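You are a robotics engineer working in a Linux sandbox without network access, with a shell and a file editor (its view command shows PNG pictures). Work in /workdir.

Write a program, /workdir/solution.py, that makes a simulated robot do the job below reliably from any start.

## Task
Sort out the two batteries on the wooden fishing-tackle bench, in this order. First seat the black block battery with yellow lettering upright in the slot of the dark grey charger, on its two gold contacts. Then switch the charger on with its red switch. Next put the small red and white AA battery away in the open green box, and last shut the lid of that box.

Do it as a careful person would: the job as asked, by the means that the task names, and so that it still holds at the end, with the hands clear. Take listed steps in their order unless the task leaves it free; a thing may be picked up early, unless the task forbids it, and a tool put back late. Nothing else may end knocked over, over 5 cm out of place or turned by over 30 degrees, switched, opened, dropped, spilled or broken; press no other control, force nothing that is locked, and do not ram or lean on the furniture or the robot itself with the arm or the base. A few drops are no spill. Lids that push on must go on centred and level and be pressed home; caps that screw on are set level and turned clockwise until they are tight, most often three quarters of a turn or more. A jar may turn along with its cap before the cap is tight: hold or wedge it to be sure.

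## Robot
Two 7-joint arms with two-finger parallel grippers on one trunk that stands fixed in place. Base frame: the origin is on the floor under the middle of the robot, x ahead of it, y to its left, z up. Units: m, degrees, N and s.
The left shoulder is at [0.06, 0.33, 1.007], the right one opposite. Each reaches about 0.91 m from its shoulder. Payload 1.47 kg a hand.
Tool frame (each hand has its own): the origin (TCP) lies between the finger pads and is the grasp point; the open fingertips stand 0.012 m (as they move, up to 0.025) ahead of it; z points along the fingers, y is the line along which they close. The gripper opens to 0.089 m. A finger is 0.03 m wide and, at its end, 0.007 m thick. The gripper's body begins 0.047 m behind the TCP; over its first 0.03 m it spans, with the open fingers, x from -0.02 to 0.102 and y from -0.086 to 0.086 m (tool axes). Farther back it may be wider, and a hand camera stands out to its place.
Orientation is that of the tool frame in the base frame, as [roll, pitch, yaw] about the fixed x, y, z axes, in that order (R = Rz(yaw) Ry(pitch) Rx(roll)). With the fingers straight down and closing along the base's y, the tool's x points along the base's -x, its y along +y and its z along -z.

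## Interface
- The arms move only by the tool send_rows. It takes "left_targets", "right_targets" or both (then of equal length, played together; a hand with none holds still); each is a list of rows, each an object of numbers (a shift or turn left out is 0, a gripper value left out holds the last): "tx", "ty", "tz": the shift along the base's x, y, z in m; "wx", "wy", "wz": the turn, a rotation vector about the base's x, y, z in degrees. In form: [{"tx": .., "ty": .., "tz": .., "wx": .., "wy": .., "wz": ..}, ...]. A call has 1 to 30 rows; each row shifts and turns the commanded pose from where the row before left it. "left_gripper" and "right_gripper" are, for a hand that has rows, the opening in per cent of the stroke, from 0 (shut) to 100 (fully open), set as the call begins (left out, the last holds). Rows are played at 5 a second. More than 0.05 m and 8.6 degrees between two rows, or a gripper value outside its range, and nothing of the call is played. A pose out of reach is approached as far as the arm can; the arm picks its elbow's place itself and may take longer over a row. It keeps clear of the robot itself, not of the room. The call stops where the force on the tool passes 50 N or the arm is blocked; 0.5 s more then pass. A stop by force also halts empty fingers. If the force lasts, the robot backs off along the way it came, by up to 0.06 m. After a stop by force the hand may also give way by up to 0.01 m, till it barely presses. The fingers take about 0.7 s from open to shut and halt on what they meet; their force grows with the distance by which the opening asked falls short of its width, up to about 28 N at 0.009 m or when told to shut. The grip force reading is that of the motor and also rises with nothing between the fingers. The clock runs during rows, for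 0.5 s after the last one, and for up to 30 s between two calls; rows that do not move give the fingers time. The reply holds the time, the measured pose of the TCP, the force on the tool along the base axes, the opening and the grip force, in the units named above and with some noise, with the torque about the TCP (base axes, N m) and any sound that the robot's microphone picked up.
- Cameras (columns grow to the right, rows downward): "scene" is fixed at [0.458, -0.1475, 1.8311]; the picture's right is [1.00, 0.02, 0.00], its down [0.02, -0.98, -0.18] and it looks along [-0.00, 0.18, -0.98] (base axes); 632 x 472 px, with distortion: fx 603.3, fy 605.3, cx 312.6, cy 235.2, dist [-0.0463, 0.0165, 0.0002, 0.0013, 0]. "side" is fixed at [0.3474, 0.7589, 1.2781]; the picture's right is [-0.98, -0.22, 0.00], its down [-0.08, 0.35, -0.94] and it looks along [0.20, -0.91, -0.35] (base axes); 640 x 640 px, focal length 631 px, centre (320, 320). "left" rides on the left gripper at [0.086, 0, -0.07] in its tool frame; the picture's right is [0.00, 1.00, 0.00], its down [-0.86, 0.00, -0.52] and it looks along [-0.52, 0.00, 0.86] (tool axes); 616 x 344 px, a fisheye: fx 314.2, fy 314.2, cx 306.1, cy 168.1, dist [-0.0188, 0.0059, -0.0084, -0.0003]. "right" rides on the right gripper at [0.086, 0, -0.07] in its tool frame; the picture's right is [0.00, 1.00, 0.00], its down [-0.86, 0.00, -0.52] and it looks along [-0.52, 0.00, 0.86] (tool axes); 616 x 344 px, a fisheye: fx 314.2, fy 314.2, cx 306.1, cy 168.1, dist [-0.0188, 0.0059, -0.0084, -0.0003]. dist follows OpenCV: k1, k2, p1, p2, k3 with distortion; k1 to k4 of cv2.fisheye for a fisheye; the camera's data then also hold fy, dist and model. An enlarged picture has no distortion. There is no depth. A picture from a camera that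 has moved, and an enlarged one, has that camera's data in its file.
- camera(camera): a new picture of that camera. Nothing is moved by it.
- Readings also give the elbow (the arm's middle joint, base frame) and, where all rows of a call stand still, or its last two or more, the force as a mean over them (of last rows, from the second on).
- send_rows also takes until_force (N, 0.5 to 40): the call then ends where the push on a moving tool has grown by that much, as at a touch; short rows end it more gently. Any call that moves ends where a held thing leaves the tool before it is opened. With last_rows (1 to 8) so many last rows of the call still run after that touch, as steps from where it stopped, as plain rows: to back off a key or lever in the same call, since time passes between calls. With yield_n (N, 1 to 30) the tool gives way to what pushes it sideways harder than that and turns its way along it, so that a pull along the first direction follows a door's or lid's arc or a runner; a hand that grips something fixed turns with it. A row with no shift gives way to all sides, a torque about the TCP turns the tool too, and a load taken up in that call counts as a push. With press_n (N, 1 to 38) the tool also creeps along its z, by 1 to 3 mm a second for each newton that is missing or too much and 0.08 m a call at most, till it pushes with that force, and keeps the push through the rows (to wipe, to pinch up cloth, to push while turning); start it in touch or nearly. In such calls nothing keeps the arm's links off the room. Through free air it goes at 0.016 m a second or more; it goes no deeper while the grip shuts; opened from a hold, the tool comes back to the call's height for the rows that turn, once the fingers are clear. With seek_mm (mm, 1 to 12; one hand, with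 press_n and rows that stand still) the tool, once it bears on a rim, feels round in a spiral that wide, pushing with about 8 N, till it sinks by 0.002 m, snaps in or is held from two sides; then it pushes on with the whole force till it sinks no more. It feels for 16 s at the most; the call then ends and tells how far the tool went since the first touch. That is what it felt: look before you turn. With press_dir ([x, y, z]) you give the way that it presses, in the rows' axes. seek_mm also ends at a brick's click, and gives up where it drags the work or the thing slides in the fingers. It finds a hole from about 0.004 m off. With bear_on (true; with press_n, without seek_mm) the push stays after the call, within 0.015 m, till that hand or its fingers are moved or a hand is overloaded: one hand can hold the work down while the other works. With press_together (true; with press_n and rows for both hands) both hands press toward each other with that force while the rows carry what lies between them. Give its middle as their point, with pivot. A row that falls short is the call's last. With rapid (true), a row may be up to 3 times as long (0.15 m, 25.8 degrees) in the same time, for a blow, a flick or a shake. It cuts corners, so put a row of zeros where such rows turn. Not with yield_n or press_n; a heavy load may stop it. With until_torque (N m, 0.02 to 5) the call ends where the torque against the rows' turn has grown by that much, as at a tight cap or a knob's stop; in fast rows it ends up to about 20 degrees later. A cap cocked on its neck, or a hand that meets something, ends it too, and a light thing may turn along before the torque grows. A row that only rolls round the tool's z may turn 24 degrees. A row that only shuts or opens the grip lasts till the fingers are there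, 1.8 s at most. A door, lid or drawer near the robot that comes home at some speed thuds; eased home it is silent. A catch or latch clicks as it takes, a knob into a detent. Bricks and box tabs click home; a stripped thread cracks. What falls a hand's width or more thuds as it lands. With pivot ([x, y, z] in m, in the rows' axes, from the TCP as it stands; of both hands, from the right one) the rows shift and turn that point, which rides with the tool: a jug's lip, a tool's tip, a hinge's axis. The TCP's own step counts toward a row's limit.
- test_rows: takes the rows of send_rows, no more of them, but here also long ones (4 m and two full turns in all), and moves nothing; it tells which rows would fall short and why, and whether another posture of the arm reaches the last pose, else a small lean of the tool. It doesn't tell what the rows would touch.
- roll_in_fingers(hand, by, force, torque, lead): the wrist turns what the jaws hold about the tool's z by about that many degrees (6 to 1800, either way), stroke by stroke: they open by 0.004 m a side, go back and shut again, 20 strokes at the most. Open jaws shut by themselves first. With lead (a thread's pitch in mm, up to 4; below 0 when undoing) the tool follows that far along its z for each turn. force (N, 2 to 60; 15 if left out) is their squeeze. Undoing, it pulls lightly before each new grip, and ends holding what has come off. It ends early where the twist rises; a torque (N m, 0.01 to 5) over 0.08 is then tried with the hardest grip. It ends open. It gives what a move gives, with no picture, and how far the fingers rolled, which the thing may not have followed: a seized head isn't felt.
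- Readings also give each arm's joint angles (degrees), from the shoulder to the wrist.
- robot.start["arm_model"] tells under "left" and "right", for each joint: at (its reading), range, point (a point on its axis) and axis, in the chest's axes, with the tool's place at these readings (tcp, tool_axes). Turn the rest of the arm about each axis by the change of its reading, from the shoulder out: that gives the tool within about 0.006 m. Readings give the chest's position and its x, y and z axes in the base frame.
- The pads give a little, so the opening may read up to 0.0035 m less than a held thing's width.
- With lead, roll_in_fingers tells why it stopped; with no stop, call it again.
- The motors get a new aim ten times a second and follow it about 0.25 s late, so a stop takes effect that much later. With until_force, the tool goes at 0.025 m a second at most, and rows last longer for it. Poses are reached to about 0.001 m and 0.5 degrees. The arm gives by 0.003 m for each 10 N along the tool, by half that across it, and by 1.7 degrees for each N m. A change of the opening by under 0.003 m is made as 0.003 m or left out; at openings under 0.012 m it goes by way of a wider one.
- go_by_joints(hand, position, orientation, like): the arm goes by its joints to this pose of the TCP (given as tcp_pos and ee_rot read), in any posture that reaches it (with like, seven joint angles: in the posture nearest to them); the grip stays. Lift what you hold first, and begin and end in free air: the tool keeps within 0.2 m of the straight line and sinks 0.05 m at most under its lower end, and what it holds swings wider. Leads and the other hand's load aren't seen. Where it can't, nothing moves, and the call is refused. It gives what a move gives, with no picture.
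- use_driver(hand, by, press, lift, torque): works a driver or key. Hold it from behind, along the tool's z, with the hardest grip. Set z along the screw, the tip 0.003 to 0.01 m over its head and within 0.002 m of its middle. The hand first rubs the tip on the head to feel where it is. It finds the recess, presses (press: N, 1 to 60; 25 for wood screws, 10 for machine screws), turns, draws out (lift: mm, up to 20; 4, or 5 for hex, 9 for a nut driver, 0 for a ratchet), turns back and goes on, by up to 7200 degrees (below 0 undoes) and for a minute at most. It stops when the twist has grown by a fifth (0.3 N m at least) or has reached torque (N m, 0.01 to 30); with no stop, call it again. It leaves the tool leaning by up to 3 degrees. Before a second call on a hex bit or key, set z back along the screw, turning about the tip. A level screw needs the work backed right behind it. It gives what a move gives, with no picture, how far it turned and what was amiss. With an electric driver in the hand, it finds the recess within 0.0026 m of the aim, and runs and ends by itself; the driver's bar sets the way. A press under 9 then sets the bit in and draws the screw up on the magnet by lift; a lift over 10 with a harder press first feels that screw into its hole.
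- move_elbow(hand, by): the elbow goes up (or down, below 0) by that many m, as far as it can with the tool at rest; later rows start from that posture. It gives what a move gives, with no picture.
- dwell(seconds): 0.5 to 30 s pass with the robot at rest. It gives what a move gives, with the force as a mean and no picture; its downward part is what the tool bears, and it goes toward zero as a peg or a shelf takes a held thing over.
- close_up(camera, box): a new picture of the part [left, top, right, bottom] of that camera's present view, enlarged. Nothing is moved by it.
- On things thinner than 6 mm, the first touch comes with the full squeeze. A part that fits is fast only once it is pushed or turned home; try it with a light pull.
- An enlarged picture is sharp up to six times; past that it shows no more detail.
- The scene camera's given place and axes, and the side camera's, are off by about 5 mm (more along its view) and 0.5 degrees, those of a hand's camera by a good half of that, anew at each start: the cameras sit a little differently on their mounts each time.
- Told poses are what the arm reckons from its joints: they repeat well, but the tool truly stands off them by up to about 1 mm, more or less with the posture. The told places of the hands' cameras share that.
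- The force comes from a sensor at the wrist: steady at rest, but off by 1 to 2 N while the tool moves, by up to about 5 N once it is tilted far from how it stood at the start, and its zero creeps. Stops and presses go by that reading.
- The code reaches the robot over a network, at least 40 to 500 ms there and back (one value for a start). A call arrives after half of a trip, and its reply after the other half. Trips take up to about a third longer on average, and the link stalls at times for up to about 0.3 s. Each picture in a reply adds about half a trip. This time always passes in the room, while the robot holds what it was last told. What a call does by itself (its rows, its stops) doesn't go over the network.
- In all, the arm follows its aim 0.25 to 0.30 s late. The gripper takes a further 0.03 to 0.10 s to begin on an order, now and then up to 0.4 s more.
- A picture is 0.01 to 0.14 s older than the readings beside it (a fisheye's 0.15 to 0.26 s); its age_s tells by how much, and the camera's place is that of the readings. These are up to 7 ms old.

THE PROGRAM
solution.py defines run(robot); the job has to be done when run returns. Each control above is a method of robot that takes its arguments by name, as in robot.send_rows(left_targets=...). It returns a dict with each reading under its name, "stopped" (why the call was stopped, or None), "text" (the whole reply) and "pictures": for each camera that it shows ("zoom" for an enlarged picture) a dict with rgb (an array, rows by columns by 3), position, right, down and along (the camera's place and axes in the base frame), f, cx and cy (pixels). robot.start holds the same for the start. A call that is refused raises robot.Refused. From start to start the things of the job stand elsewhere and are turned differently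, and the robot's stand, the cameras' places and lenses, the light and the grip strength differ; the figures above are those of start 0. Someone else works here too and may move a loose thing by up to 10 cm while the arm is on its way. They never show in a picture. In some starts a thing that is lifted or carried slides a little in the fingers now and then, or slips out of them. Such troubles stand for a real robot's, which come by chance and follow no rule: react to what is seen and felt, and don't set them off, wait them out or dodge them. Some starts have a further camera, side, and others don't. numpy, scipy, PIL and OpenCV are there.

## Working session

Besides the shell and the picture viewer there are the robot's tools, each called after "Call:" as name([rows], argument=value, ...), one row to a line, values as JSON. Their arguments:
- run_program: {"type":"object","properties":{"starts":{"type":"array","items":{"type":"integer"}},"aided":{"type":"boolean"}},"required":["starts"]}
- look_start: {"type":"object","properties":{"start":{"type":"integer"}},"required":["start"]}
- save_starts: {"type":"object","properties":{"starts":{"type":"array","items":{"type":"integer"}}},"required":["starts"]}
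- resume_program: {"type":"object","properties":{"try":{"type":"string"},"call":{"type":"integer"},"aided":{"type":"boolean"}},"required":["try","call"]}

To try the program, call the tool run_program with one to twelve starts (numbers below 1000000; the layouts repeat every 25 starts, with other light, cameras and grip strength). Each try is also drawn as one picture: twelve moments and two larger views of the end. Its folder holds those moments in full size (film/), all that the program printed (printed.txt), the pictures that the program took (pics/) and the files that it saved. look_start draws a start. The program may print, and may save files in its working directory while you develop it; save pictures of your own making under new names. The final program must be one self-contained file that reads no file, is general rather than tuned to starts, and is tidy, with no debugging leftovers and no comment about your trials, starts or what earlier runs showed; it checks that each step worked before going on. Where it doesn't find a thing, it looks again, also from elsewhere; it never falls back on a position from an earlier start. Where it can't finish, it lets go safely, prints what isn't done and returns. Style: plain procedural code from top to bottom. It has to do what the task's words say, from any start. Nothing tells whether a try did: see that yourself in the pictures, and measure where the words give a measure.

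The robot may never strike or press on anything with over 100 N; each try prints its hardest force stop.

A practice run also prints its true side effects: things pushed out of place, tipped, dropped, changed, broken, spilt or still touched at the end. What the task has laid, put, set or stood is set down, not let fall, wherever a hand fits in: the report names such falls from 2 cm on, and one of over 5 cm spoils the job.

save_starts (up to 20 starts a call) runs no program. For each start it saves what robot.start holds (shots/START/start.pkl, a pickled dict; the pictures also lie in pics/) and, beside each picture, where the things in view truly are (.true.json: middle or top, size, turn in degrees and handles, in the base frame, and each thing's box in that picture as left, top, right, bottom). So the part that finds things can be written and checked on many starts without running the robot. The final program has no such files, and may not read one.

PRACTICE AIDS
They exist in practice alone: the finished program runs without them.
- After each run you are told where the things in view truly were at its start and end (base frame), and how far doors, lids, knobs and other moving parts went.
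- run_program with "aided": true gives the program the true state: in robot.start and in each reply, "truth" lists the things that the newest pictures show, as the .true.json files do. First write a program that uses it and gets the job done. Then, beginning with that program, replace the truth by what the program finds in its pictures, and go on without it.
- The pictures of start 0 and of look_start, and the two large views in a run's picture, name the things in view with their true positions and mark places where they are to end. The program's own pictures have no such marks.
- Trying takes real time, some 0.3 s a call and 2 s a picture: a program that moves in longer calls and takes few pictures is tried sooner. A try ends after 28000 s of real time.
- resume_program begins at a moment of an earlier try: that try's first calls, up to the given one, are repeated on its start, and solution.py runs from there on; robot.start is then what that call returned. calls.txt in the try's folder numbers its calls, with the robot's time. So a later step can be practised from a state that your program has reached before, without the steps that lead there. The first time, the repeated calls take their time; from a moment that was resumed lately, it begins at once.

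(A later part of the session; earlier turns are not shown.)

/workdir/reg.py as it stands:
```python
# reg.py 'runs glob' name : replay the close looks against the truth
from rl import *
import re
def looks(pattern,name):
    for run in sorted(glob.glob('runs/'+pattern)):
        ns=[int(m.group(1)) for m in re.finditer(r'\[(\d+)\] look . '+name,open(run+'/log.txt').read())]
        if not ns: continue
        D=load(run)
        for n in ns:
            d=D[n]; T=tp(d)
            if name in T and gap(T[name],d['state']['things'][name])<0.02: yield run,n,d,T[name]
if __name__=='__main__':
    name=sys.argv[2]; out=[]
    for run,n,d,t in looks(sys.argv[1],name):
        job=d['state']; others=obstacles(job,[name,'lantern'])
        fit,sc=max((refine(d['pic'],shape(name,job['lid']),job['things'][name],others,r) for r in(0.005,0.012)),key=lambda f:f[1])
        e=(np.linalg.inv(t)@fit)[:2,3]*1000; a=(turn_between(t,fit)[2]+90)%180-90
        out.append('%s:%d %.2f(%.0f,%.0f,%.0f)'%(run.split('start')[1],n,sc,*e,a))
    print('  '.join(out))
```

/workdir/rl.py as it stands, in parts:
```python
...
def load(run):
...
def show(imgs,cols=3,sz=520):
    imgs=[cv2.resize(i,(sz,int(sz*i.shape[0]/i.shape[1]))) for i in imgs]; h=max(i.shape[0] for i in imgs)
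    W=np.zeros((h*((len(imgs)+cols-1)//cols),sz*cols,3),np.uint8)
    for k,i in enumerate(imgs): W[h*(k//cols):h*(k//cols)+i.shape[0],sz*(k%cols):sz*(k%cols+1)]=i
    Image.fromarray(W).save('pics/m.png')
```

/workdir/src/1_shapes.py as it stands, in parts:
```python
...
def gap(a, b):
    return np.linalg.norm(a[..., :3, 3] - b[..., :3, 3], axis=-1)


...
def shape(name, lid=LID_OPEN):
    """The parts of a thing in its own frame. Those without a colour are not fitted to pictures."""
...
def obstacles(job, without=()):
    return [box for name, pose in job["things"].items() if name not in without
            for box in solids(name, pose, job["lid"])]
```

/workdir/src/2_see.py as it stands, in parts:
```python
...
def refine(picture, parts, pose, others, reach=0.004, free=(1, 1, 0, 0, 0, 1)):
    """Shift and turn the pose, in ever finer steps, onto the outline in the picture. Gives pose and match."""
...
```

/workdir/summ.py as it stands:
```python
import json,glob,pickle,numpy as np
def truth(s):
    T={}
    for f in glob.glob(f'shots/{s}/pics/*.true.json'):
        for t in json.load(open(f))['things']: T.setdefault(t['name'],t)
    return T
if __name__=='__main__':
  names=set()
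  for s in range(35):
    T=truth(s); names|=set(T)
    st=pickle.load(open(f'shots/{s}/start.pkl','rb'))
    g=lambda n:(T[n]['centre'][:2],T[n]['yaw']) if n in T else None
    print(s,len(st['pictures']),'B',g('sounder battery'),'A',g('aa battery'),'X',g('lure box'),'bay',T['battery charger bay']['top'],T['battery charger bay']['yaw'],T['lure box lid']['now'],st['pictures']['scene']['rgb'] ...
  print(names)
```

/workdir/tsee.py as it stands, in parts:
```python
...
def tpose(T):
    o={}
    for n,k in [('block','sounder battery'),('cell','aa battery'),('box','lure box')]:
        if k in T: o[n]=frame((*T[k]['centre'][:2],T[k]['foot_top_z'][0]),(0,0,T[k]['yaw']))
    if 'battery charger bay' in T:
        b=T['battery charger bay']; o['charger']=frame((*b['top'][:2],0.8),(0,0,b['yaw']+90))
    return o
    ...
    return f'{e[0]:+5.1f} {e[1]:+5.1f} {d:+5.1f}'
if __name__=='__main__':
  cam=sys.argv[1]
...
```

Call:
run_program(starts=[13,14,18,19,20,21,24,30], aided=true)

```text
start 13: the program ran to its end; ended at 37 s after 20 calls; force stops 0; side effects: none; picture: runs/009_start13/film.png
truly, at the start (base frame, m): sounder battery middle [0.532, 0.058, 0.825], turned -85.0 degrees; battery charger bay top [0.77, 0.15, 0.832], turned -90.0 degrees; battery charger switch middle [0.708, 0.115, 0.835], turned to -10.0 degrees (shut -10.0, open 10.0); aa battery middle [0.647, 0.334, 0.807], turned 16.0 degrees; lure box middle [0.454, -0.187, 0.825], turned -20.0 degrees; lure box lid middle [0.478, -0.119, 0.92], turned to 100.0 degrees (shut 0.0, open 100.0); oil lantern middle [0.64, -0.38, 0.977], turned -90.0 degrees; oil lantern globe middle [0.638, -0.38, 0.929], slid to -0.0 (shut 0.0, open 0.04); spoon lure middle [0.495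, 0.297, 0.811], turned -90.0 degrees; oil lantern wick dial middle [0.571, -0.38, 0.832], turned to 0.0 degrees (shut 0.0, open 90.0); spoon lure middle [0.499, 0.346, 0.811], turned -77.0 degrees
truly, at the end (base frame, m): sounder battery middle [0.532, 0.058, 0.825], turned -85.0 degrees; battery charger bay top [0.77, 0.15, 0.832], turned -90.0 degrees; battery charger switch middle [0.708, 0.115, 0.835], turned to -10.0 degrees (shut -10.0, open 10.0); aa battery middle [0.647, 0.334, 0.807], turned 16.0 degrees; lure box middle [0.454, -0.187, 0.825], turned -20.0 degrees; lure box lid middle [0.478, -0.119, 0.92], turned to 100.0 degrees (shut 0.0, open 100.0); oil lantern middle [0.64, -0.38, 0.977], turned -90.0 degrees; oil lantern globe middle [0.638, -0.38, 0.929], slid to -0.0 (shut 0.0, open 0.04); oil lantern wick dial middle [0.571, -0.38, 0.832], turned to 0.0 degrees (shut 0.0, open 90.0); spoon lure middle [0.499, 0.346, 0.811], turned -77.0 degrees; wobbler lure middle [0.513, 0.395, 0.816], turned -86.0 degrees; wobbler lure middle [0.503, 0.437, 0.816], turned -79.0 degrees; spoon lure middle [0.495, 0.297, 0.811], turned -90.0 degrees; lure tray middle [0.51, 0.38, 0.812], turned -90.0 degrees; wobbler lure middle [0.504, 0.475, 0.816], turned -85.0 degrees; kitchen scale tare button middle [0.744, -0.235, 0.819], slid to -0.0 (shut 0.0, open 0.002)
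truly, parts that move: battery charger switch turns from -10 (shut) to 10 (open) degrees: -10 at the start, -10 to -10 on the way, -10 at the end; lure box lid turns from 0 (shut) to 100 (open) degrees: 100 at the start, 100 to 100 on the way, 100 at the end; oil lantern globe slides from 0 (shut) to 40 (open) mm: -0 at the start, -0 to -0 on the way, -0 at the end; oil lantern wick dial turns from 0 (shut) to 90 (open) degrees: 0 at the start, 0 to 0 on the way, 0 at the end; kitchen scale tare button slides from 0 (shut) to 2 (open) mm: -0 at the start, -0 to -0 on the way, -0 at the end

start 14: the program ran to its end; ended at 36 s after 22 calls; force stops 0; side effects: none; picture: runs/009_start14/film.png
truly, at the start (base frame, m): sounder battery middle [0.507, 0.128, 0.825], turned -143.0 degrees; battery charger bay top [0.77, 0.2, 0.832], turned -90.0 degrees; battery charger switch middle [0.708, 0.165, 0.835], turned to -10.0 degrees (shut -10.0, open 10.0); aa battery middle [0.414, 0.196, 0.807], turned -72.0 degrees; lure box middle [0.476, -0.163, 0.825], turned -17.0 degrees; lure box lid middle [0.497, -0.095, 0.92], turned to 100.0 degrees (shut 0.0, open 100.0); spoon lure middle [0.495, 0.347, 0.811], turned -90.0 degrees; oil lantern middle [0.64, -0.33, 0.977], turned -90.0 degrees; spoon lure middle [0.499, 0.396, 0.811], turned -77.0 degrees; oil lantern globe middle [0.638, -0.33, 0.929], slid to -0.0 (shut 0.0, open 0.04); lure tray middle [0.51, 0.43, 0.812], turned -90.0 degrees; oil lantern wick dial middle [0.571, -0.33, 0.832], turned to 0.0 degrees (shut 0.0, open 90.0); wobbler lure middle [0.513, 0.445, 0.816], turned -86.0 degrees
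truly, at the end (base frame, m): sounder battery middle [0.507, 0.128, 0.825], turned -143.0 degrees; battery charger bay top [0.77, 0.2, 0.832], turned -90.0 degrees; battery charger switch middle [0.708, 0.165, 0.835], turned to -10.0 degrees (shut -10.0, open 10.0); aa battery middle [0.414, 0.196, 0.807], turned -72.0 degrees; lure box middle [0.476, -0.163, 0.825], turned -17.0 degrees; lure box lid middle [0.497, -0.095, 0.92], turned to 100.0 degrees (shut 0.0, open 100.0); oil lantern middle [0.64, -0.33, 0.977], turned -90.0 degrees; oil lantern globe middle [0.638, -0.33, 0.929], slid to -0.0 (shut 0.0, open 0.04); oil lantern wick dial middle [0.571, -0.33, 0.832], turned to 0.0 degrees (shut 0.0, open 90.0); spoon lure middle [0.495, 0.347, 0.811], turned -90.0 degrees; spoon lure middle [0.499, 0.396, 0.811], turned -77.0 degrees; wobbler lure middle [0.513, 0.445, 0.816], turned -86.0 degrees; kitchen scale tare button middle [0.744, -0.185, 0.819], slid to -0.0 (shut 0.0, open 0.002); wobbler lure middle [0.503, 0.487, 0.816], turned -79.0 degrees; lure tray middle [0.51, 0.43, 0.812], turned -90.0 degrees; wobbler lure middle [0.504, 0.525, 0.816], turned -85.0 degrees
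truly, parts that move: battery charger switch turns from -10 (shut) to 10 (open) degrees: -10 at the start, -10 to -10 on the way, -10 at the end; lure box lid turns from 0 (shut) to 100 (open) degrees: 100 at the start, 100 to 100 on the way, 100 at the end; oil lantern globe slides from 0 (shut) to 40 (open) mm: -0 at the start, -0 to -0 on the way, -0 at the end; oil lantern wick dial turns from 0 (shut) to 90 (open) degrees: 0 at the start, 0 to 0 on the way, 0 at the end; kitchen scale tare button slides from 0 (shut) to 2 (open) mm: -0 at the start, -0 to -0 on the way, -0 at the end

start 18: the program ran to its end; ended at 38 s after 22 calls; force stops 0; side effects: none; picture: runs/009_start18/film.png
truly, at the start (base frame, m): sounder battery middle [0.509, 0.156, 0.825], turned 130.0 degrees; battery charger bay top [0.77, 0.15, 0.832], turned -90.0 degrees; battery charger switch middle [0.708, 0.115, 0.835], turned to -10.0 degrees (shut -10.0, open 10.0); aa battery middle [0.425, 0.132, 0.807], turned -7.0 degrees; lure box middle [0.448, -0.227, 0.825], turned -118.0 degrees; lure box lid middle [0.511, -0.261, 0.92], turned to 100.0 degrees (shut 0.0, open 100.0); spoon lure middle [0.495, 0.297, 0.811], turned -90.0 degrees; spoon lure middle [0.499, 0.346, 0.811], turned -77.0 degrees; oil lantern middle [0.64, -0.38, 0.977], turned -90.0 degrees; lure tray middle [0.51, 0.38, 0.812], turned -90.0 degrees; wobbler lure middle [0.513, 0.395, 0.816], turned -86.0 degrees; oil lantern globe middle [0.638, -0.38, 0.929], slid to -0.0 (shut 0.0, open 0.04); oil lantern wick dial middle [0.571, -0.38, 0.832], turned to 0.0 degrees (shut 0.0, open 90.0); wobbler lure middle [0.503, 0.437, 0.816], turned -79.0 degrees
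truly, at the end (base frame, m): sounder battery middle [0.509, 0.156, 0.825], turned 130.0 degrees; battery charger bay top [0.77, 0.15, 0.832], turned -90.0 degrees; battery charger switch middle [0.708, 0.115, 0.835], turned to -10.0 degrees (shut -10.0, open 10.0); aa battery middle [0.425, 0.132, 0.807], turned -7.0 degrees; lure box middle [0.448, -0.227, 0.825], turned -118.0 degrees; lure box lid middle [0.511, -0.261, 0.92], turned to 100.0 degrees (shut 0.0, open 100.0); spoon lure middle [0.495, 0.297, 0.811], turned -90.0 degrees; spoon lure middle [0.499, 0.346, 0.811], turned -77.0 degrees; lure tray middle [0.51, 0.38, 0.812], turned -90.0 degrees; wobbler lure middle [0.513, 0.395, 0.816], turned -86.0 degrees; battery charger middle [0.745, 0.15, 0.824], turned -90.0 degrees; wobbler lure middle [0.503, 0.437, 0.816], turned -79.0 degrees; oil lantern middle [0.64, -0.38, 0.977], turned -90.0 degrees; oil lantern globe middle [0.638, -0.38, 0.929], slid to -0.0 (shut 0.0, open 0.04); oil lantern wick dial middle [0.571, -0.38, 0.832], turned to 0.0 degrees (shut 0.0, open 90.0); wobbler lure middle [0.504, 0.475, 0.816], turned -85.0 degrees
truly, parts that move: battery charger switch turns from -10 (shut) to 10 (open) degrees: -10 at the start, -10 to -10 on the way, -10 at the end; lure box lid turns from 0 (shut) to 100 (open) degrees: 100 at the start, 100 to 100 on the way, 100 at the end; oil lantern globe slides from 0 (shut) to 40 (open) mm: -0 at the start, -0 to -0 on the way, -0 at the end; oil lantern wick dial turns from 0 (shut) to 90 (open) degrees: 0 at the start, 0 to 0 on the way, 0 at the end

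start 19: the program ran to its end; ended at 40 s after 23 calls; force stops 0; side effects: none; picture: runs/009_start19/film.png
truly, at the start (base frame, m): sounder battery middle [0.658, 0.048, 0.825], turned -39.0 degrees; battery charger bay top [0.82, 0.1, 0.832], turned -90.0 degrees; battery charger switch middle [0.758, 0.065, 0.835], turned to -10.0 degrees (shut -10.0, open 10.0); aa battery middle [0.458, 0.136, 0.807], turned 69.0 degrees; lure box middle [0.666, -0.131, 0.825], turned -142.0 degrees; lure box lid middle [0.711, -0.187, 0.92], turned to 100.0 degrees (shut 0.0, open 100.0); spoon lure middle [0.545, 0.247, 0.811], turned -90.0 degrees; spoon lure middle [0.549, 0.296, 0.811], turned -77.0 degrees; wobbler lure middle [0.563, 0.345, 0.816], turned -86.0 degrees; lure tray middle [0.56, 0.33, 0.812], turned -90.0 degrees; wobbler lure middle [0.553, 0.387, 0.816], turned -79.0 degrees; wobbler lure middle [0.554, 0.425, 0.816], turned -85.0 degrees
truly, at the end (base frame, m): sounder battery middle [0.658, 0.048, 0.825], turned -39.0 degrees; battery charger bay top [0.82, 0.1, 0.832], turned -90.0 degrees; battery charger switch middle [0.758, 0.065, 0.835], turned to -10.0 degrees (shut -10.0, open 10.0); aa battery middle [0.458, 0.136, 0.807], turned 69.0 degrees; lure box middle [0.666, -0.131, 0.825], turned -142.0 degrees; lure box lid middle [0.711, -0.187, 0.92], turned to 100.0 degrees (shut 0.0, open 100.0); spoon lure middle [0.545, 0.247, 0.811], turned -90.0 degrees; spoon lure middle [0.549, 0.296, 0.811], turned -77.0 degrees; lure tray middle [0.56, 0.33, 0.812], turned -90.0 degrees; wobbler lure middle [0.563, 0.345, 0.816], turned -86.0 degrees; wobbler lure middle [0.553, 0.387, 0.816], turned -79.0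 degrees; wobbler lure middle [0.554, 0.425, 0.816], turned -85.0 degrees; battery charger middle [0.795, 0.1, 0.824], turned -90.0 degrees
truly, parts that move: battery charger switch turns from -10 (shut) to 10 (open) degrees: -10 at the start, -10 to -10 on the way, -10 at the end; lure box lid turns from 0 (shut) to 100 (open) degrees: 100 at the start, 100 to 100 on the way, 100 at the end; oil lantern globe slides from 0 (shut) to 40 (open) mm: -0 at the start, -0 to -0 on the way, -0 at the end; oil lantern wick dial turns from 0 (shut) to 90 (open) degrees: 0 at the start, 0 to 0 on the way, 0 at the end

start 20: the program ran to its end; ended at 37 s after 22 calls; force stops 0; side effects: none; picture: runs/009_start20/film.png
truly, at the start (base frame, m): sounder battery middle [0.521, 0.099, 0.825], turned -105.0 degrees; battery charger bay top [0.77, 0.15, 0.832], turned -90.0 degrees; battery charger switch middle [0.708, 0.115, 0.835], turned to -10.0 degrees (shut -10.0, open 10.0); aa battery middle [0.634, 0.304, 0.807], turned -58.0 degrees; lure box middle [0.48, -0.173, 0.825], turned -58.0 degrees; lure box lid middle [0.541, -0.135, 0.92], turned to 100.0 degrees (shut 0.0, open 100.0); spoon lure middle [0.495, 0.297, 0.811], turned -90.0 degrees; spoon lure middle [0.499, 0.346, 0.811], turned -77.0 degrees; oil lantern middle [0.64, -0.38, 0.977], turned -90.0 degrees; wobbler lure middle [0.513, 0.395, 0.816], turned -86.0 degrees; lure tray middle [0.51, 0.38, 0.812], turned -90.0 degrees; oil lantern globe middle [0.638, -0.38, 0.929], slid to -0.0 (shut 0.0, open 0.04); oil lantern wick dial middle [0.571, -0.38, 0.832], turned to 0.0 degrees (shut 0.0, open 90.0); wobbler lure middle [0.503, 0.437, 0.816], turned -79.0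 degrees; wobbler lure middle [0.504, 0.475, 0.816], turned -85.0 degrees
truly, at the end (base frame, m): sounder battery middle [0.521, 0.099, 0.825], turned -105.0 degrees; battery charger bay top [0.77, 0.15, 0.832], turned -90.0 degrees; battery charger switch middle [0.708, 0.115, 0.835], turned to -10.0 degrees (shut -10.0, open 10.0); aa battery middle [0.634, 0.304, 0.807], turned -58.0 degrees; lure box middle [0.48, -0.173, 0.825], turned -58.0 degrees; lure box lid middle [0.541, -0.135, 0.92], turned to 100.0 degrees (shut 0.0, open 100.0); spoon lure middle [0.495, 0.297, 0.811], turned -90.0 degrees; spoon lure middle [0.499, 0.346, 0.811], turned -77.0 degrees; lure tray middle [0.51, 0.38, 0.812], turned -90.0 degrees; wobbler lure middle [0.513, 0.395, 0.816], turned -86.0 degrees; battery charger middle [0.745, 0.15, 0.824], turned -90.0 degrees; wobbler lure middle [0.503, 0.437, 0.816], turned -79.0 degrees; oil lantern middle [0.64, -0.38, 0.977], turned -90.0 degrees; oil lantern globe middle [0.638, -0.38, 0.929], slid to -0.0 (shut 0.0, open 0.04); oil lantern wick dial middle [0.571, -0.38, 0.832], turned to 0.0 degrees (shut 0.0, open 90.0); wobbler lure middle [0.504, 0.475, 0.816], turned -85.0 degrees
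truly, parts that move: battery charger switch turns from -10 (shut) to 10 (open) degrees: -10 at the start, -10 to -10 on the way, -10 at the end; lure box lid turns from 0 (shut) to 100 (open) degrees: 100 at the start, 100 to 100 on the way, 100 at the end; oil lantern globe slides from 0 (shut) to 40 (open) mm: -0 at the start, -0 to -0 on the way, -0 at the end; oil lantern wick dial turns from 0 (shut) to 90 (open) degrees: 0 at the start, 0 to 0 on the way, 0 at the end

start 21: the program ran to its end; ended at 43 s after 22 calls; force stops 0; side effects: none; picture: runs/009_start21/film.png
truly, at the start (base frame, m): sounder battery middle [0.543, 0.006, 0.825], turned 6.0 degrees; battery charger bay top [0.77, 0.15, 0.832], turned -90.0 degrees; battery charger switch middle [0.708, 0.115, 0.835], turned to -10.0 degrees (shut -10.0, open 10.0); aa battery middle [0.626, 0.174, 0.807], turned 24.0 degrees; lure box middle [0.484, -0.206, 0.825], turned -69.0 degrees; lure box lid middle [0.551, -0.18, 0.92], turned to 100.0 degrees (shut 0.0, open 100.0); oil lantern middle [0.64, -0.38, 0.977], turned -90.0 degrees; oil lantern globe middle [0.638, -0.38, 0.929], slid to -0.0 (shut 0.0, open 0.04); spoon lure middle [0.495, 0.297, 0.811], turned -90.0 degrees; spoon lure middle [0.499, 0.346, 0.811], turned -77.0 degrees; oil lantern wick dial middle [0.571, -0.38, 0.832], turned to 0.0 degrees (shut 0.0, open 90.0)
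truly, at the end (base frame, m): sounder battery middle [0.543, 0.006, 0.825], turned 6.0 degrees; battery charger bay top [0.77, 0.15, 0.832], turned -90.0 degrees; battery charger switch middle [0.708, 0.115, 0.835], turned to -10.0 degrees (shut -10.0, open 10.0); aa battery middle [0.626, 0.174, 0.807], turned 24.0 degrees; lure box middle [0.484, -0.206, 0.825], turned -69.0 degrees; lure box lid middle [0.551, -0.18, 0.92], turned to 100.0 degrees (shut 0.0, open 100.0); oil lantern middle [0.64, -0.38, 0.977], turned -90.0 degrees; oil lantern globe middle [0.638, -0.38, 0.929], slid to -0.0 (shut 0.0, open 0.04); oil lantern wick dial middle [0.571, -0.38, 0.832], turned to 0.0 degrees (shut 0.0, open 90.0); spoon lure middle [0.499, 0.346, 0.811], turned -77.0 degrees; wobbler lure middle [0.513, 0.395, 0.816], turned -86.0 degrees; wobbler lure middle [0.503, 0.437, 0.816], turned -79.0 degrees; spoon lure middle [0.495, 0.297, 0.811], turned -90.0 degrees; lure tray middle [0.51, 0.38, 0.812], turned -90.0 degrees; wobbler lure middle [0.504, 0.475, 0.816], turned -85.0 degrees; kitchen scale tare button middle [0.744, -0.235, 0.819], slid to -0.0 (shut 0.0, open 0.002)
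truly, parts that move: battery charger switch turns from -10 (shut) to 10 (open) degrees: -10 at the start, -10 to -10 on the way, -10 at the end; lure box lid turns from 0 (shut) to 100 (open) degrees: 100 at the start, 100 to 100 on the way, 100 at the end; oil lantern globe slides from 0 (shut) to 40 (open) mm: -0 at the start, -0 to -0 on the way, -0 at the end; oil lantern wick dial turns from 0 (shut) to 90 (open) degrees: 0 at the start, 0 to 0 on the way, 0 at the end; kitchen scale tare button slides from 0 (shut) to 2 (open) mm: -0 at the start, -0 to -0 on the way, -0 at the end

start 24: the program ran to its end; ended at 42 s after 23 calls; force stops 0; side effects: none; picture: runs/009_start24/film.png
truly, at the start (base frame, m): sounder battery middle [0.737, 0.018, 0.825], turned 107.0 degrees; battery charger bay top [0.77, 0.15, 0.832], turned -90.0 degrees; battery charger switch middle [0.708, 0.115, 0.835], turned to -10.0 degrees (shut -10.0, open 10.0); aa battery middle [0.421, 0.115, 0.807], turned -165.0 degrees; lure box middle [0.6, -0.129, 0.825], turned 23.0 degrees; lure box lid middle [0.572, -0.063, 0.92], turned to 100.0 degrees (shut 0.0, open 100.0); spoon lure middle [0.495, 0.297, 0.811], turned -90.0 degrees; oil lantern middle [0.64, -0.38, 0.977], turned -90.0 degrees; spoon lure middle [0.499, 0.346, 0.811], turned -77.0 degrees; oil lantern globe middle [0.638, -0.38, 0.929], slid to -0.0 (shut 0.0, open 0.04); wobbler lure middle [0.513, 0.395, 0.816], turned -86.0 degrees; oil lantern wick dial middle [0.571, -0.38, 0.832], turned to 0.0 degrees (shut 0.0, open 90.0); lure tray middle [0.51, 0.38, 0.812], turned -90.0 degrees; wobbler lure middle [0.503, 0.437, 0.816], turned -79.0 degrees
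truly, at the end (base frame, m): sounder battery middle [0.737, 0.018, 0.825], turned 107.0 degrees; battery charger bay top [0.77, 0.15, 0.832], turned -90.0 degrees; battery charger switch middle [0.708, 0.115, 0.835], turned to -10.0 degrees (shut -10.0, open 10.0); aa battery middle [0.421, 0.115, 0.807], turned -165.0 degrees; lure box middle [0.6, -0.129, 0.825], turned 23.0 degrees; lure box lid middle [0.572, -0.063, 0.92], turned to 100.0 degrees (shut 0.0, open 100.0); oil lantern middle [0.64, -0.38, 0.977], turned -90.0 degrees; oil lantern globe middle [0.638, -0.38, 0.929], slid to -0.0 (shut 0.0, open 0.04); oil lantern wick dial middle [0.571, -0.38, 0.832], turned to 0.0 degrees (shut 0.0, open 90.0); spoon lure middle [0.499, 0.346, 0.811], turned -77.0 degrees; wobbler lure middle [0.513, 0.395, 0.816], turned -86.0 degrees; wobbler lure middle [0.503, 0.437, 0.816], turned -79.0 degrees; spoon lure middle [0.495, 0.297, 0.811], turned -90.0 degrees; lure tray middle [0.51, 0.38, 0.812], turned -90.0 degrees; wobbler lure middle [0.504, 0.475, 0.816], turned -85.0 degrees; kitchen scale tare button middle [0.744, -0.235, 0.819], slid to -0.0 (shut 0.0, open 0.002)
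truly, parts that move: battery charger switch turns from -10 (shut) to 10 (open) degrees: -10 at the start, -10 to -10 on the way, -10 at the end; lure box lid turns from 0 (shut) to 100 (open) degrees: 100 at the start, 100 to 100 on the way, 100 at the end; oil lantern globe slides from 0 (shut) to 40 (open) mm: -0 at the start, -0 to -0 on the way, -0 at the end; oil lantern wick dial turns from 0 (shut) to 90 (open) degrees: 0 at the start, 0 to 0 on the way, 0 at the end; kitchen scale tare button slides from 0 (shut) to 2 (open) mm: -0 at the start, -0 to -0 on the way, -0 at the end

start 30: the program ran to its end; ended at 41 s after 24 calls; force stops 0; side effects: none; picture: runs/009_start30/film.png
truly, at the start (base frame, m): sounder battery middle [0.674, 0.053, 0.825], turned 7.0 degrees; battery charger bay top [0.82, 0.2, 0.832], turned -90.0 degrees; battery charger switch middle [0.758, 0.165, 0.835], turned to -10.0 degrees (shut -10.0, open 10.0); aa battery middle [0.55, 0.262, 0.807], turned 144.0 degrees; lure box middle [0.558, -0.118, 0.825], turned 8.0 degrees; lure box lid middle [0.548, -0.047, 0.92], turned to 100.0 degrees (shut 0.0, open 100.0); spoon lure middle [0.545, 0.347, 0.811], turned -90.0 degrees; oil lantern middle [0.69, -0.33, 0.977], turned -90.0 degrees; spoon lure middle [0.549, 0.396, 0.811], turned -77.0 degrees; oil lantern globe middle [0.688, -0.33, 0.929], slid to -0.0 (shut 0.0, open 0.04); oil lantern wick dial middle [0.621, -0.33, 0.832], turned to 0.0 degrees (shut 0.0, open 90.0); lure tray middle [0.56, 0.43, 0.812], turned -90.0 degrees
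truly, at the end (base frame, m): sounder battery middle [0.674, 0.053, 0.825], turned 7.0 degrees; battery charger bay top [0.82, 0.2, 0.832], turned -90.0 degrees; battery charger switch middle [0.758, 0.165, 0.835], turned to -10.0 degrees (shut -10.0, open 10.0); aa battery middle [0.55, 0.262, 0.807], turned 144.0 degrees; lure box middle [0.558, -0.118, 0.825], turned 8.0 degrees; lure box lid middle [0.548, -0.047, 0.92], turned to 100.0 degrees (shut 0.0, open 100.0); oil lantern middle [0.69, -0.33, 0.977], turned -90.0 degrees; oil lantern globe middle [0.688, -0.33, 0.929], slid to -0.0 (shut 0.0, open 0.04); oil lantern wick dial middle [0.621, -0.33, 0.832], turned to 0.0 degrees (shut 0.0, open 90.0); spoon lure middle [0.545, 0.347, 0.811], turned -90.0 degrees; spoon lure middle [0.549, 0.396, 0.811], turned -77.0 degrees; wobbler lure middle [0.563, 0.445, 0.816], turned -86.0 degrees; wobbler lure middle [0.553, 0.487, 0.816], turned -79.0 degrees; lure tray middle [0.56, 0.43, 0.812], turned -90.0 degrees; kitchen scale tare button middle [0.794, -0.185, 0.819], slid to -0.0 (shut 0.0, open 0.002)
truly, parts that move: battery charger switch turns from -10 (shut) to 10 (open) degrees: -10 at the start, -10 to -10 on the way, -10 at the end; lure box lid turns from 0 (shut) to 100 (open) degrees: 100 at the start, 100 to 100 on the way, 100 at the end; oil lantern globe slides from 0 (shut) to 40 (open) mm: -0 at the start, -0 to -0 on the way, -0 at the end; oil lantern wick dial turns from 0 (shut) to 90 (open) degrees: 0 at the start, 0 to 0 on the way, 0 at the end; kitchen scale tare button slides from 0 (shut) to 2 (open) mm: -0 at the start, -0 to -0 on the way, -0 at the end
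```

```bash
cd /workdir && export OMP_NUM_THREADS=1 OPENBLAS_NUM_THREADS=1 && cat > tz.py <<'E'
from rl import *
from summ import truth
from tsee import tpose
def cands(name,cam=None):
    for run in sorted(glob.glob('runs/009_*')):
        s=int(run.split('start')[1]); T=tpose(truth(s))
        for c in pickle.load(open(run+'/zoom.pkl','rb')):
            if c['name']==name and (cam is None or (c['cam']=='scene')==(cam=='scene')):
                c['true']=gap(c['pose'],T[name])<0.02; c['s']=s; c['T']=T[name]; yield c
if __name__=='__main__':
  name=sys.argv[1]; imgs=[]
  for c in sorted(cands(name),key=lambda c:(not c['true'],c['cam']!='scene')):
    pic=c['pic']; fit,sc=max((refine(pic,shape(name),c['pose'],c['others'],r) for r in (0.005,)),key=lambda f:f[1])
    im=cv2.resize(pic['rgb'],(170,170),interpolation=cv2.INTER_AREA)
    cv2.putText(im,'%d%s %.2f>%.2f'%(c['s'],c['cam'][0],c['score'],sc),(2,14),0,0.5,(0,255,0) if c['true'] else (255,255,255),1); imgs.append(im)
  show(imgs,10,170)
E
python tz.py cell; cp pics/m.png pics/m2.png; python tz.py block
```

```text
(no output)
```

View /workdir/pics/m2.png

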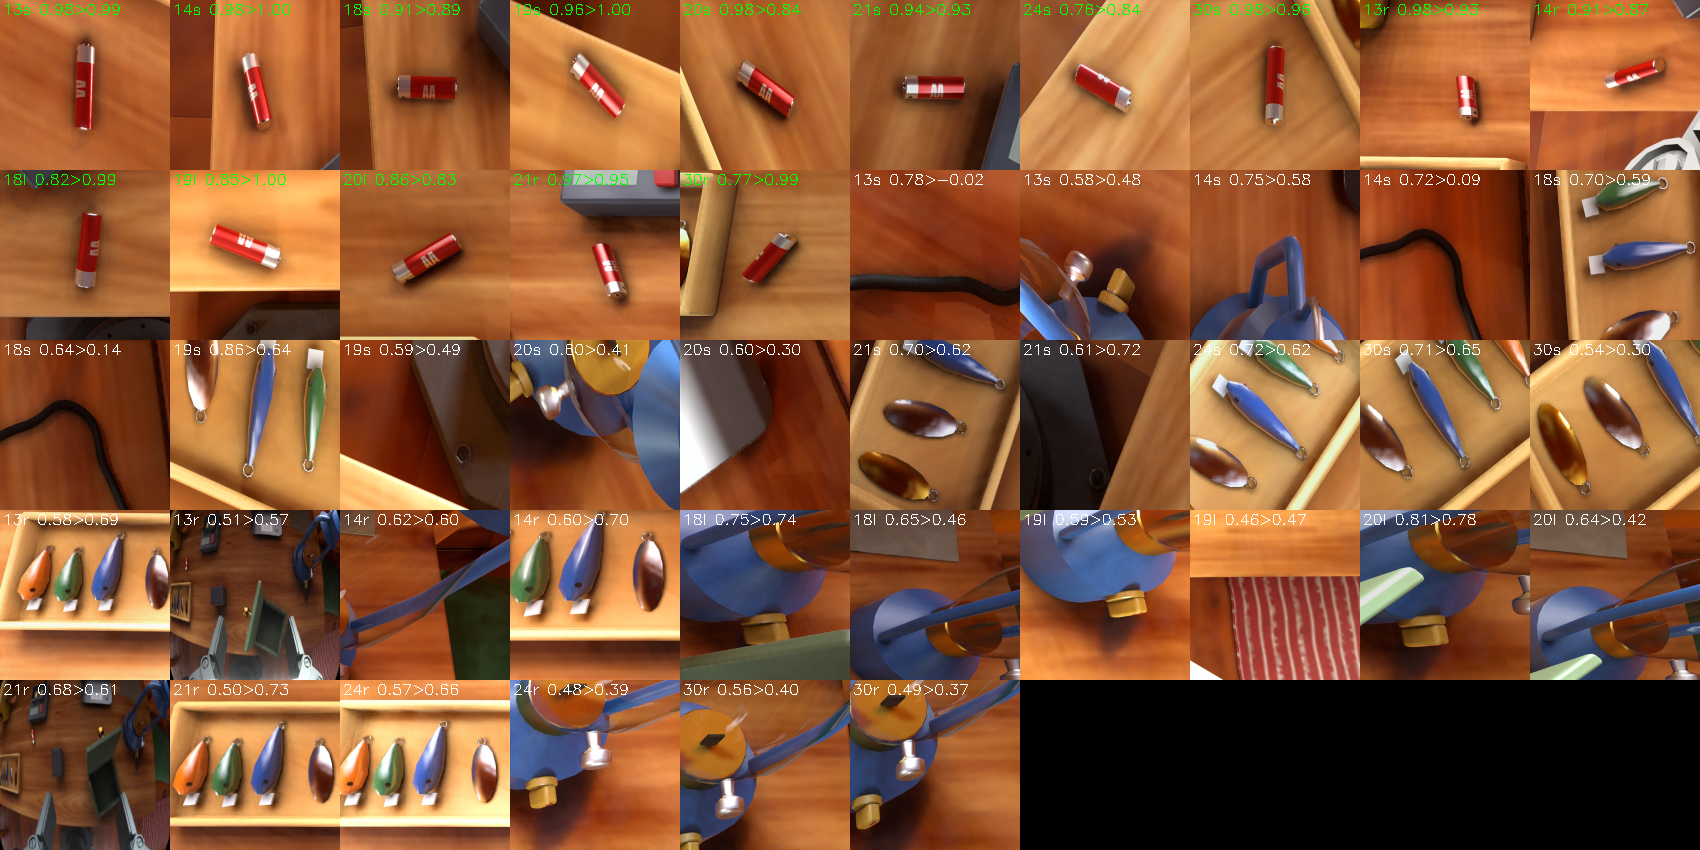

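View /workdir/pics/m.png

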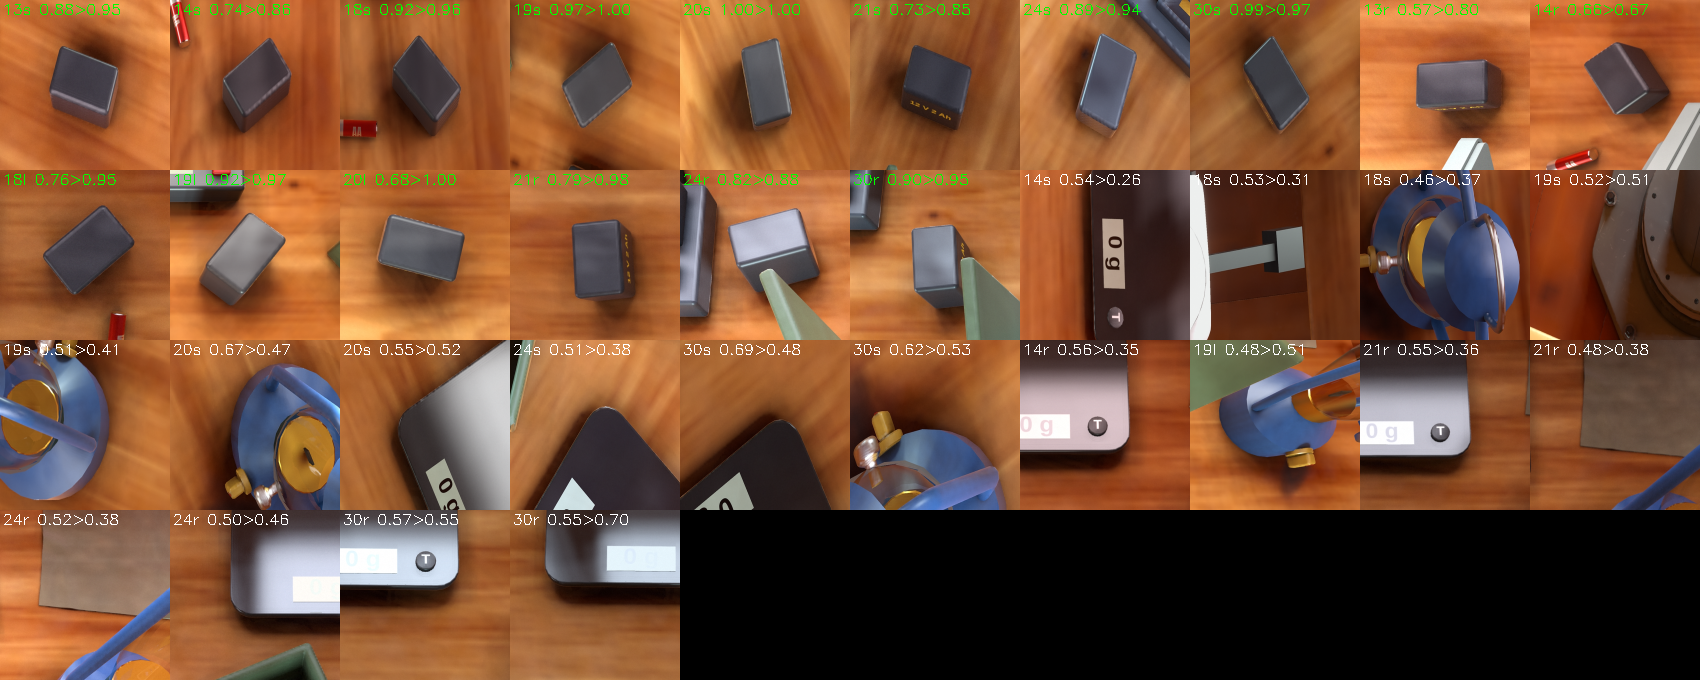

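```bash
cd /workdir && export OMP_NUM_THREADS=1 OPENBLAS_NUM_THREADS=1 && cat > tres.py <<'E'
from reg import *
res={}
for name in ('block','charger','cell'):
    for run,n,d,t in looks(sys.argv[1],name):
        job=d['state']
        if job['held'] and name!='charger' or (name=='cell' and t[2,3]>0.803): continue
        others=obstacles(job,[name,'lantern'])
        fit,sc=refine(d['pic'],shape(name),t,others,0.004,(1,1,1,0,0,1))
        T=d['tool'][d['cam']][0]
        res.setdefault((run,d['cam']),{}).setdefault(name,[]).append(T[:3,:3].T@(fit[:3,3]-t[:3,3])*1000); res[(run,d['cam'])]['L']=[job['lens_errors'][d['cam']]*1000]
for k,v in sorted(res.items()): print(k[0][5:],k[1][0],'  '.join('%s %s'%(a,np.median(b,0).round(1)) for a,b in sorted(v.items())))
E
python tres.py '007_*' > /tmp/a.txt & python tres.py '008_*' > /tmp/b.txt; wait; cat /tmp/a.txt /tmp/b.txt
```

```text
007_start0 l L [-5.4  1.3  2.4]  block [-1.2 -0.9  1. ]  charger [-2.  -0.6  1.1]
007_start0 r L [ 0.1 -2.2 -1.3]  cell [-0.7  0.  -0.4]
007_start1 l L [-0.8 -0.7  3.7]  block [2.2 0.5 1.2]  cell [-4.4  0.1  5.4]  charger [3.1 0.9 1.4]
007_start2 l L [-3.9  0.5  1.8]  block [ 2.1  0.3 -0.5]  cell [-5.6 -0.6  3.2]  charger [ 1.7 -0.  -0.3]
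007_start2 r L [ 2.2 -0.8 -5.9]  block [-0.5 -0.3  0.3]
007_start3 l L [-3.   1.1 -0.9]  block [-2.  -0.7  0.8]  charger [-1.8 -1.2  1.3]
007_start3 r L [ 0.  -1.1 -6.7]  cell [-1.2 -0.1  2.8]
007_start4 l L [-0.3  0.7 -3.5]  block [-0.5  1.1  1.1]  charger [-1.6  0.4  0.7]
007_start4 r L [-1.7 -2.6 -3.4]  cell [-1.3 -0.2  0.4]
007_start5 l L [ 1.3 -0.3 -3. ]  block [-1.3  0.7  1.1]  cell [-2.2  0.9 -1.4]  charger [-1.4  1.   0.9]
008_start10 l L [-0.7  1.6 -1.7]  block [0.2 0.8 1.2]  charger [0.  0.5 1.6]
008_start10 r L [ 2.4 -0.7 -1.5]  cell [-8.4 -0.1  6.1]
008_start11 l L [-4.  -1.5  4.6]  block [-1.7  0.1  0.1]  charger [-1.6  1.7  0.7]
008_start11 r L [-1.3  0.2 -1.5]  cell [-0.2 -0.6 -2. ]
008_start12 l L [-2.1 -4.  -1.9]  block [-0.7 -2.4 -0.5]  cell [-0.2 -2.6 -2.4]  charger [ 0.7 -2.4  0.5]
008_start16 l L [ 4.5  0.2 -0.3]  block [-2.6 -1.5  2. ]  cell [-0.4 -1.  -1.8]  charger [-0.8 -1.1  2.5]
008_start16 r L [-0.9  1.4 -3. ]  block [-1.   1.3  0.6]  cell [-5.5  2.1  0.7]
008_start23 l L [0. 0. 0.]  block [  1.5   2.  -10. ]  charger [  2.    2.4 -10.4]
008_start6 l L [-2.8 -1.   1.9]  block [ 0.8 -2.   0.4]  charger [ 3.6 -0.1  1.9]
008_start6 r L [ 7.6  0.2 -3.1]  cell [-5.6  0.2  1.4]
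008_start7 l L [-2.6 -0.9 -2.2]  block [1.6 0.2 0.5]  cell [-3.9  0.9  3.7]  charger [1.9 1.  0.9]
008_start8 l L [-3.5 -0.9  7.5]  block [ 0.7  1.7 -1.6]  charger [ 0.1  1.1 -1.6]
008_start8 r L [-1.   2.1 -1.5]  cell [-4.1 -0.6  2.4]
008_start9 l L [-0.3 -1.2  1.8]  block [0.9 1.3 0.5]  cell [ 0.6  1.8 -2.7]  charger [1.  1.7 0.6]
```

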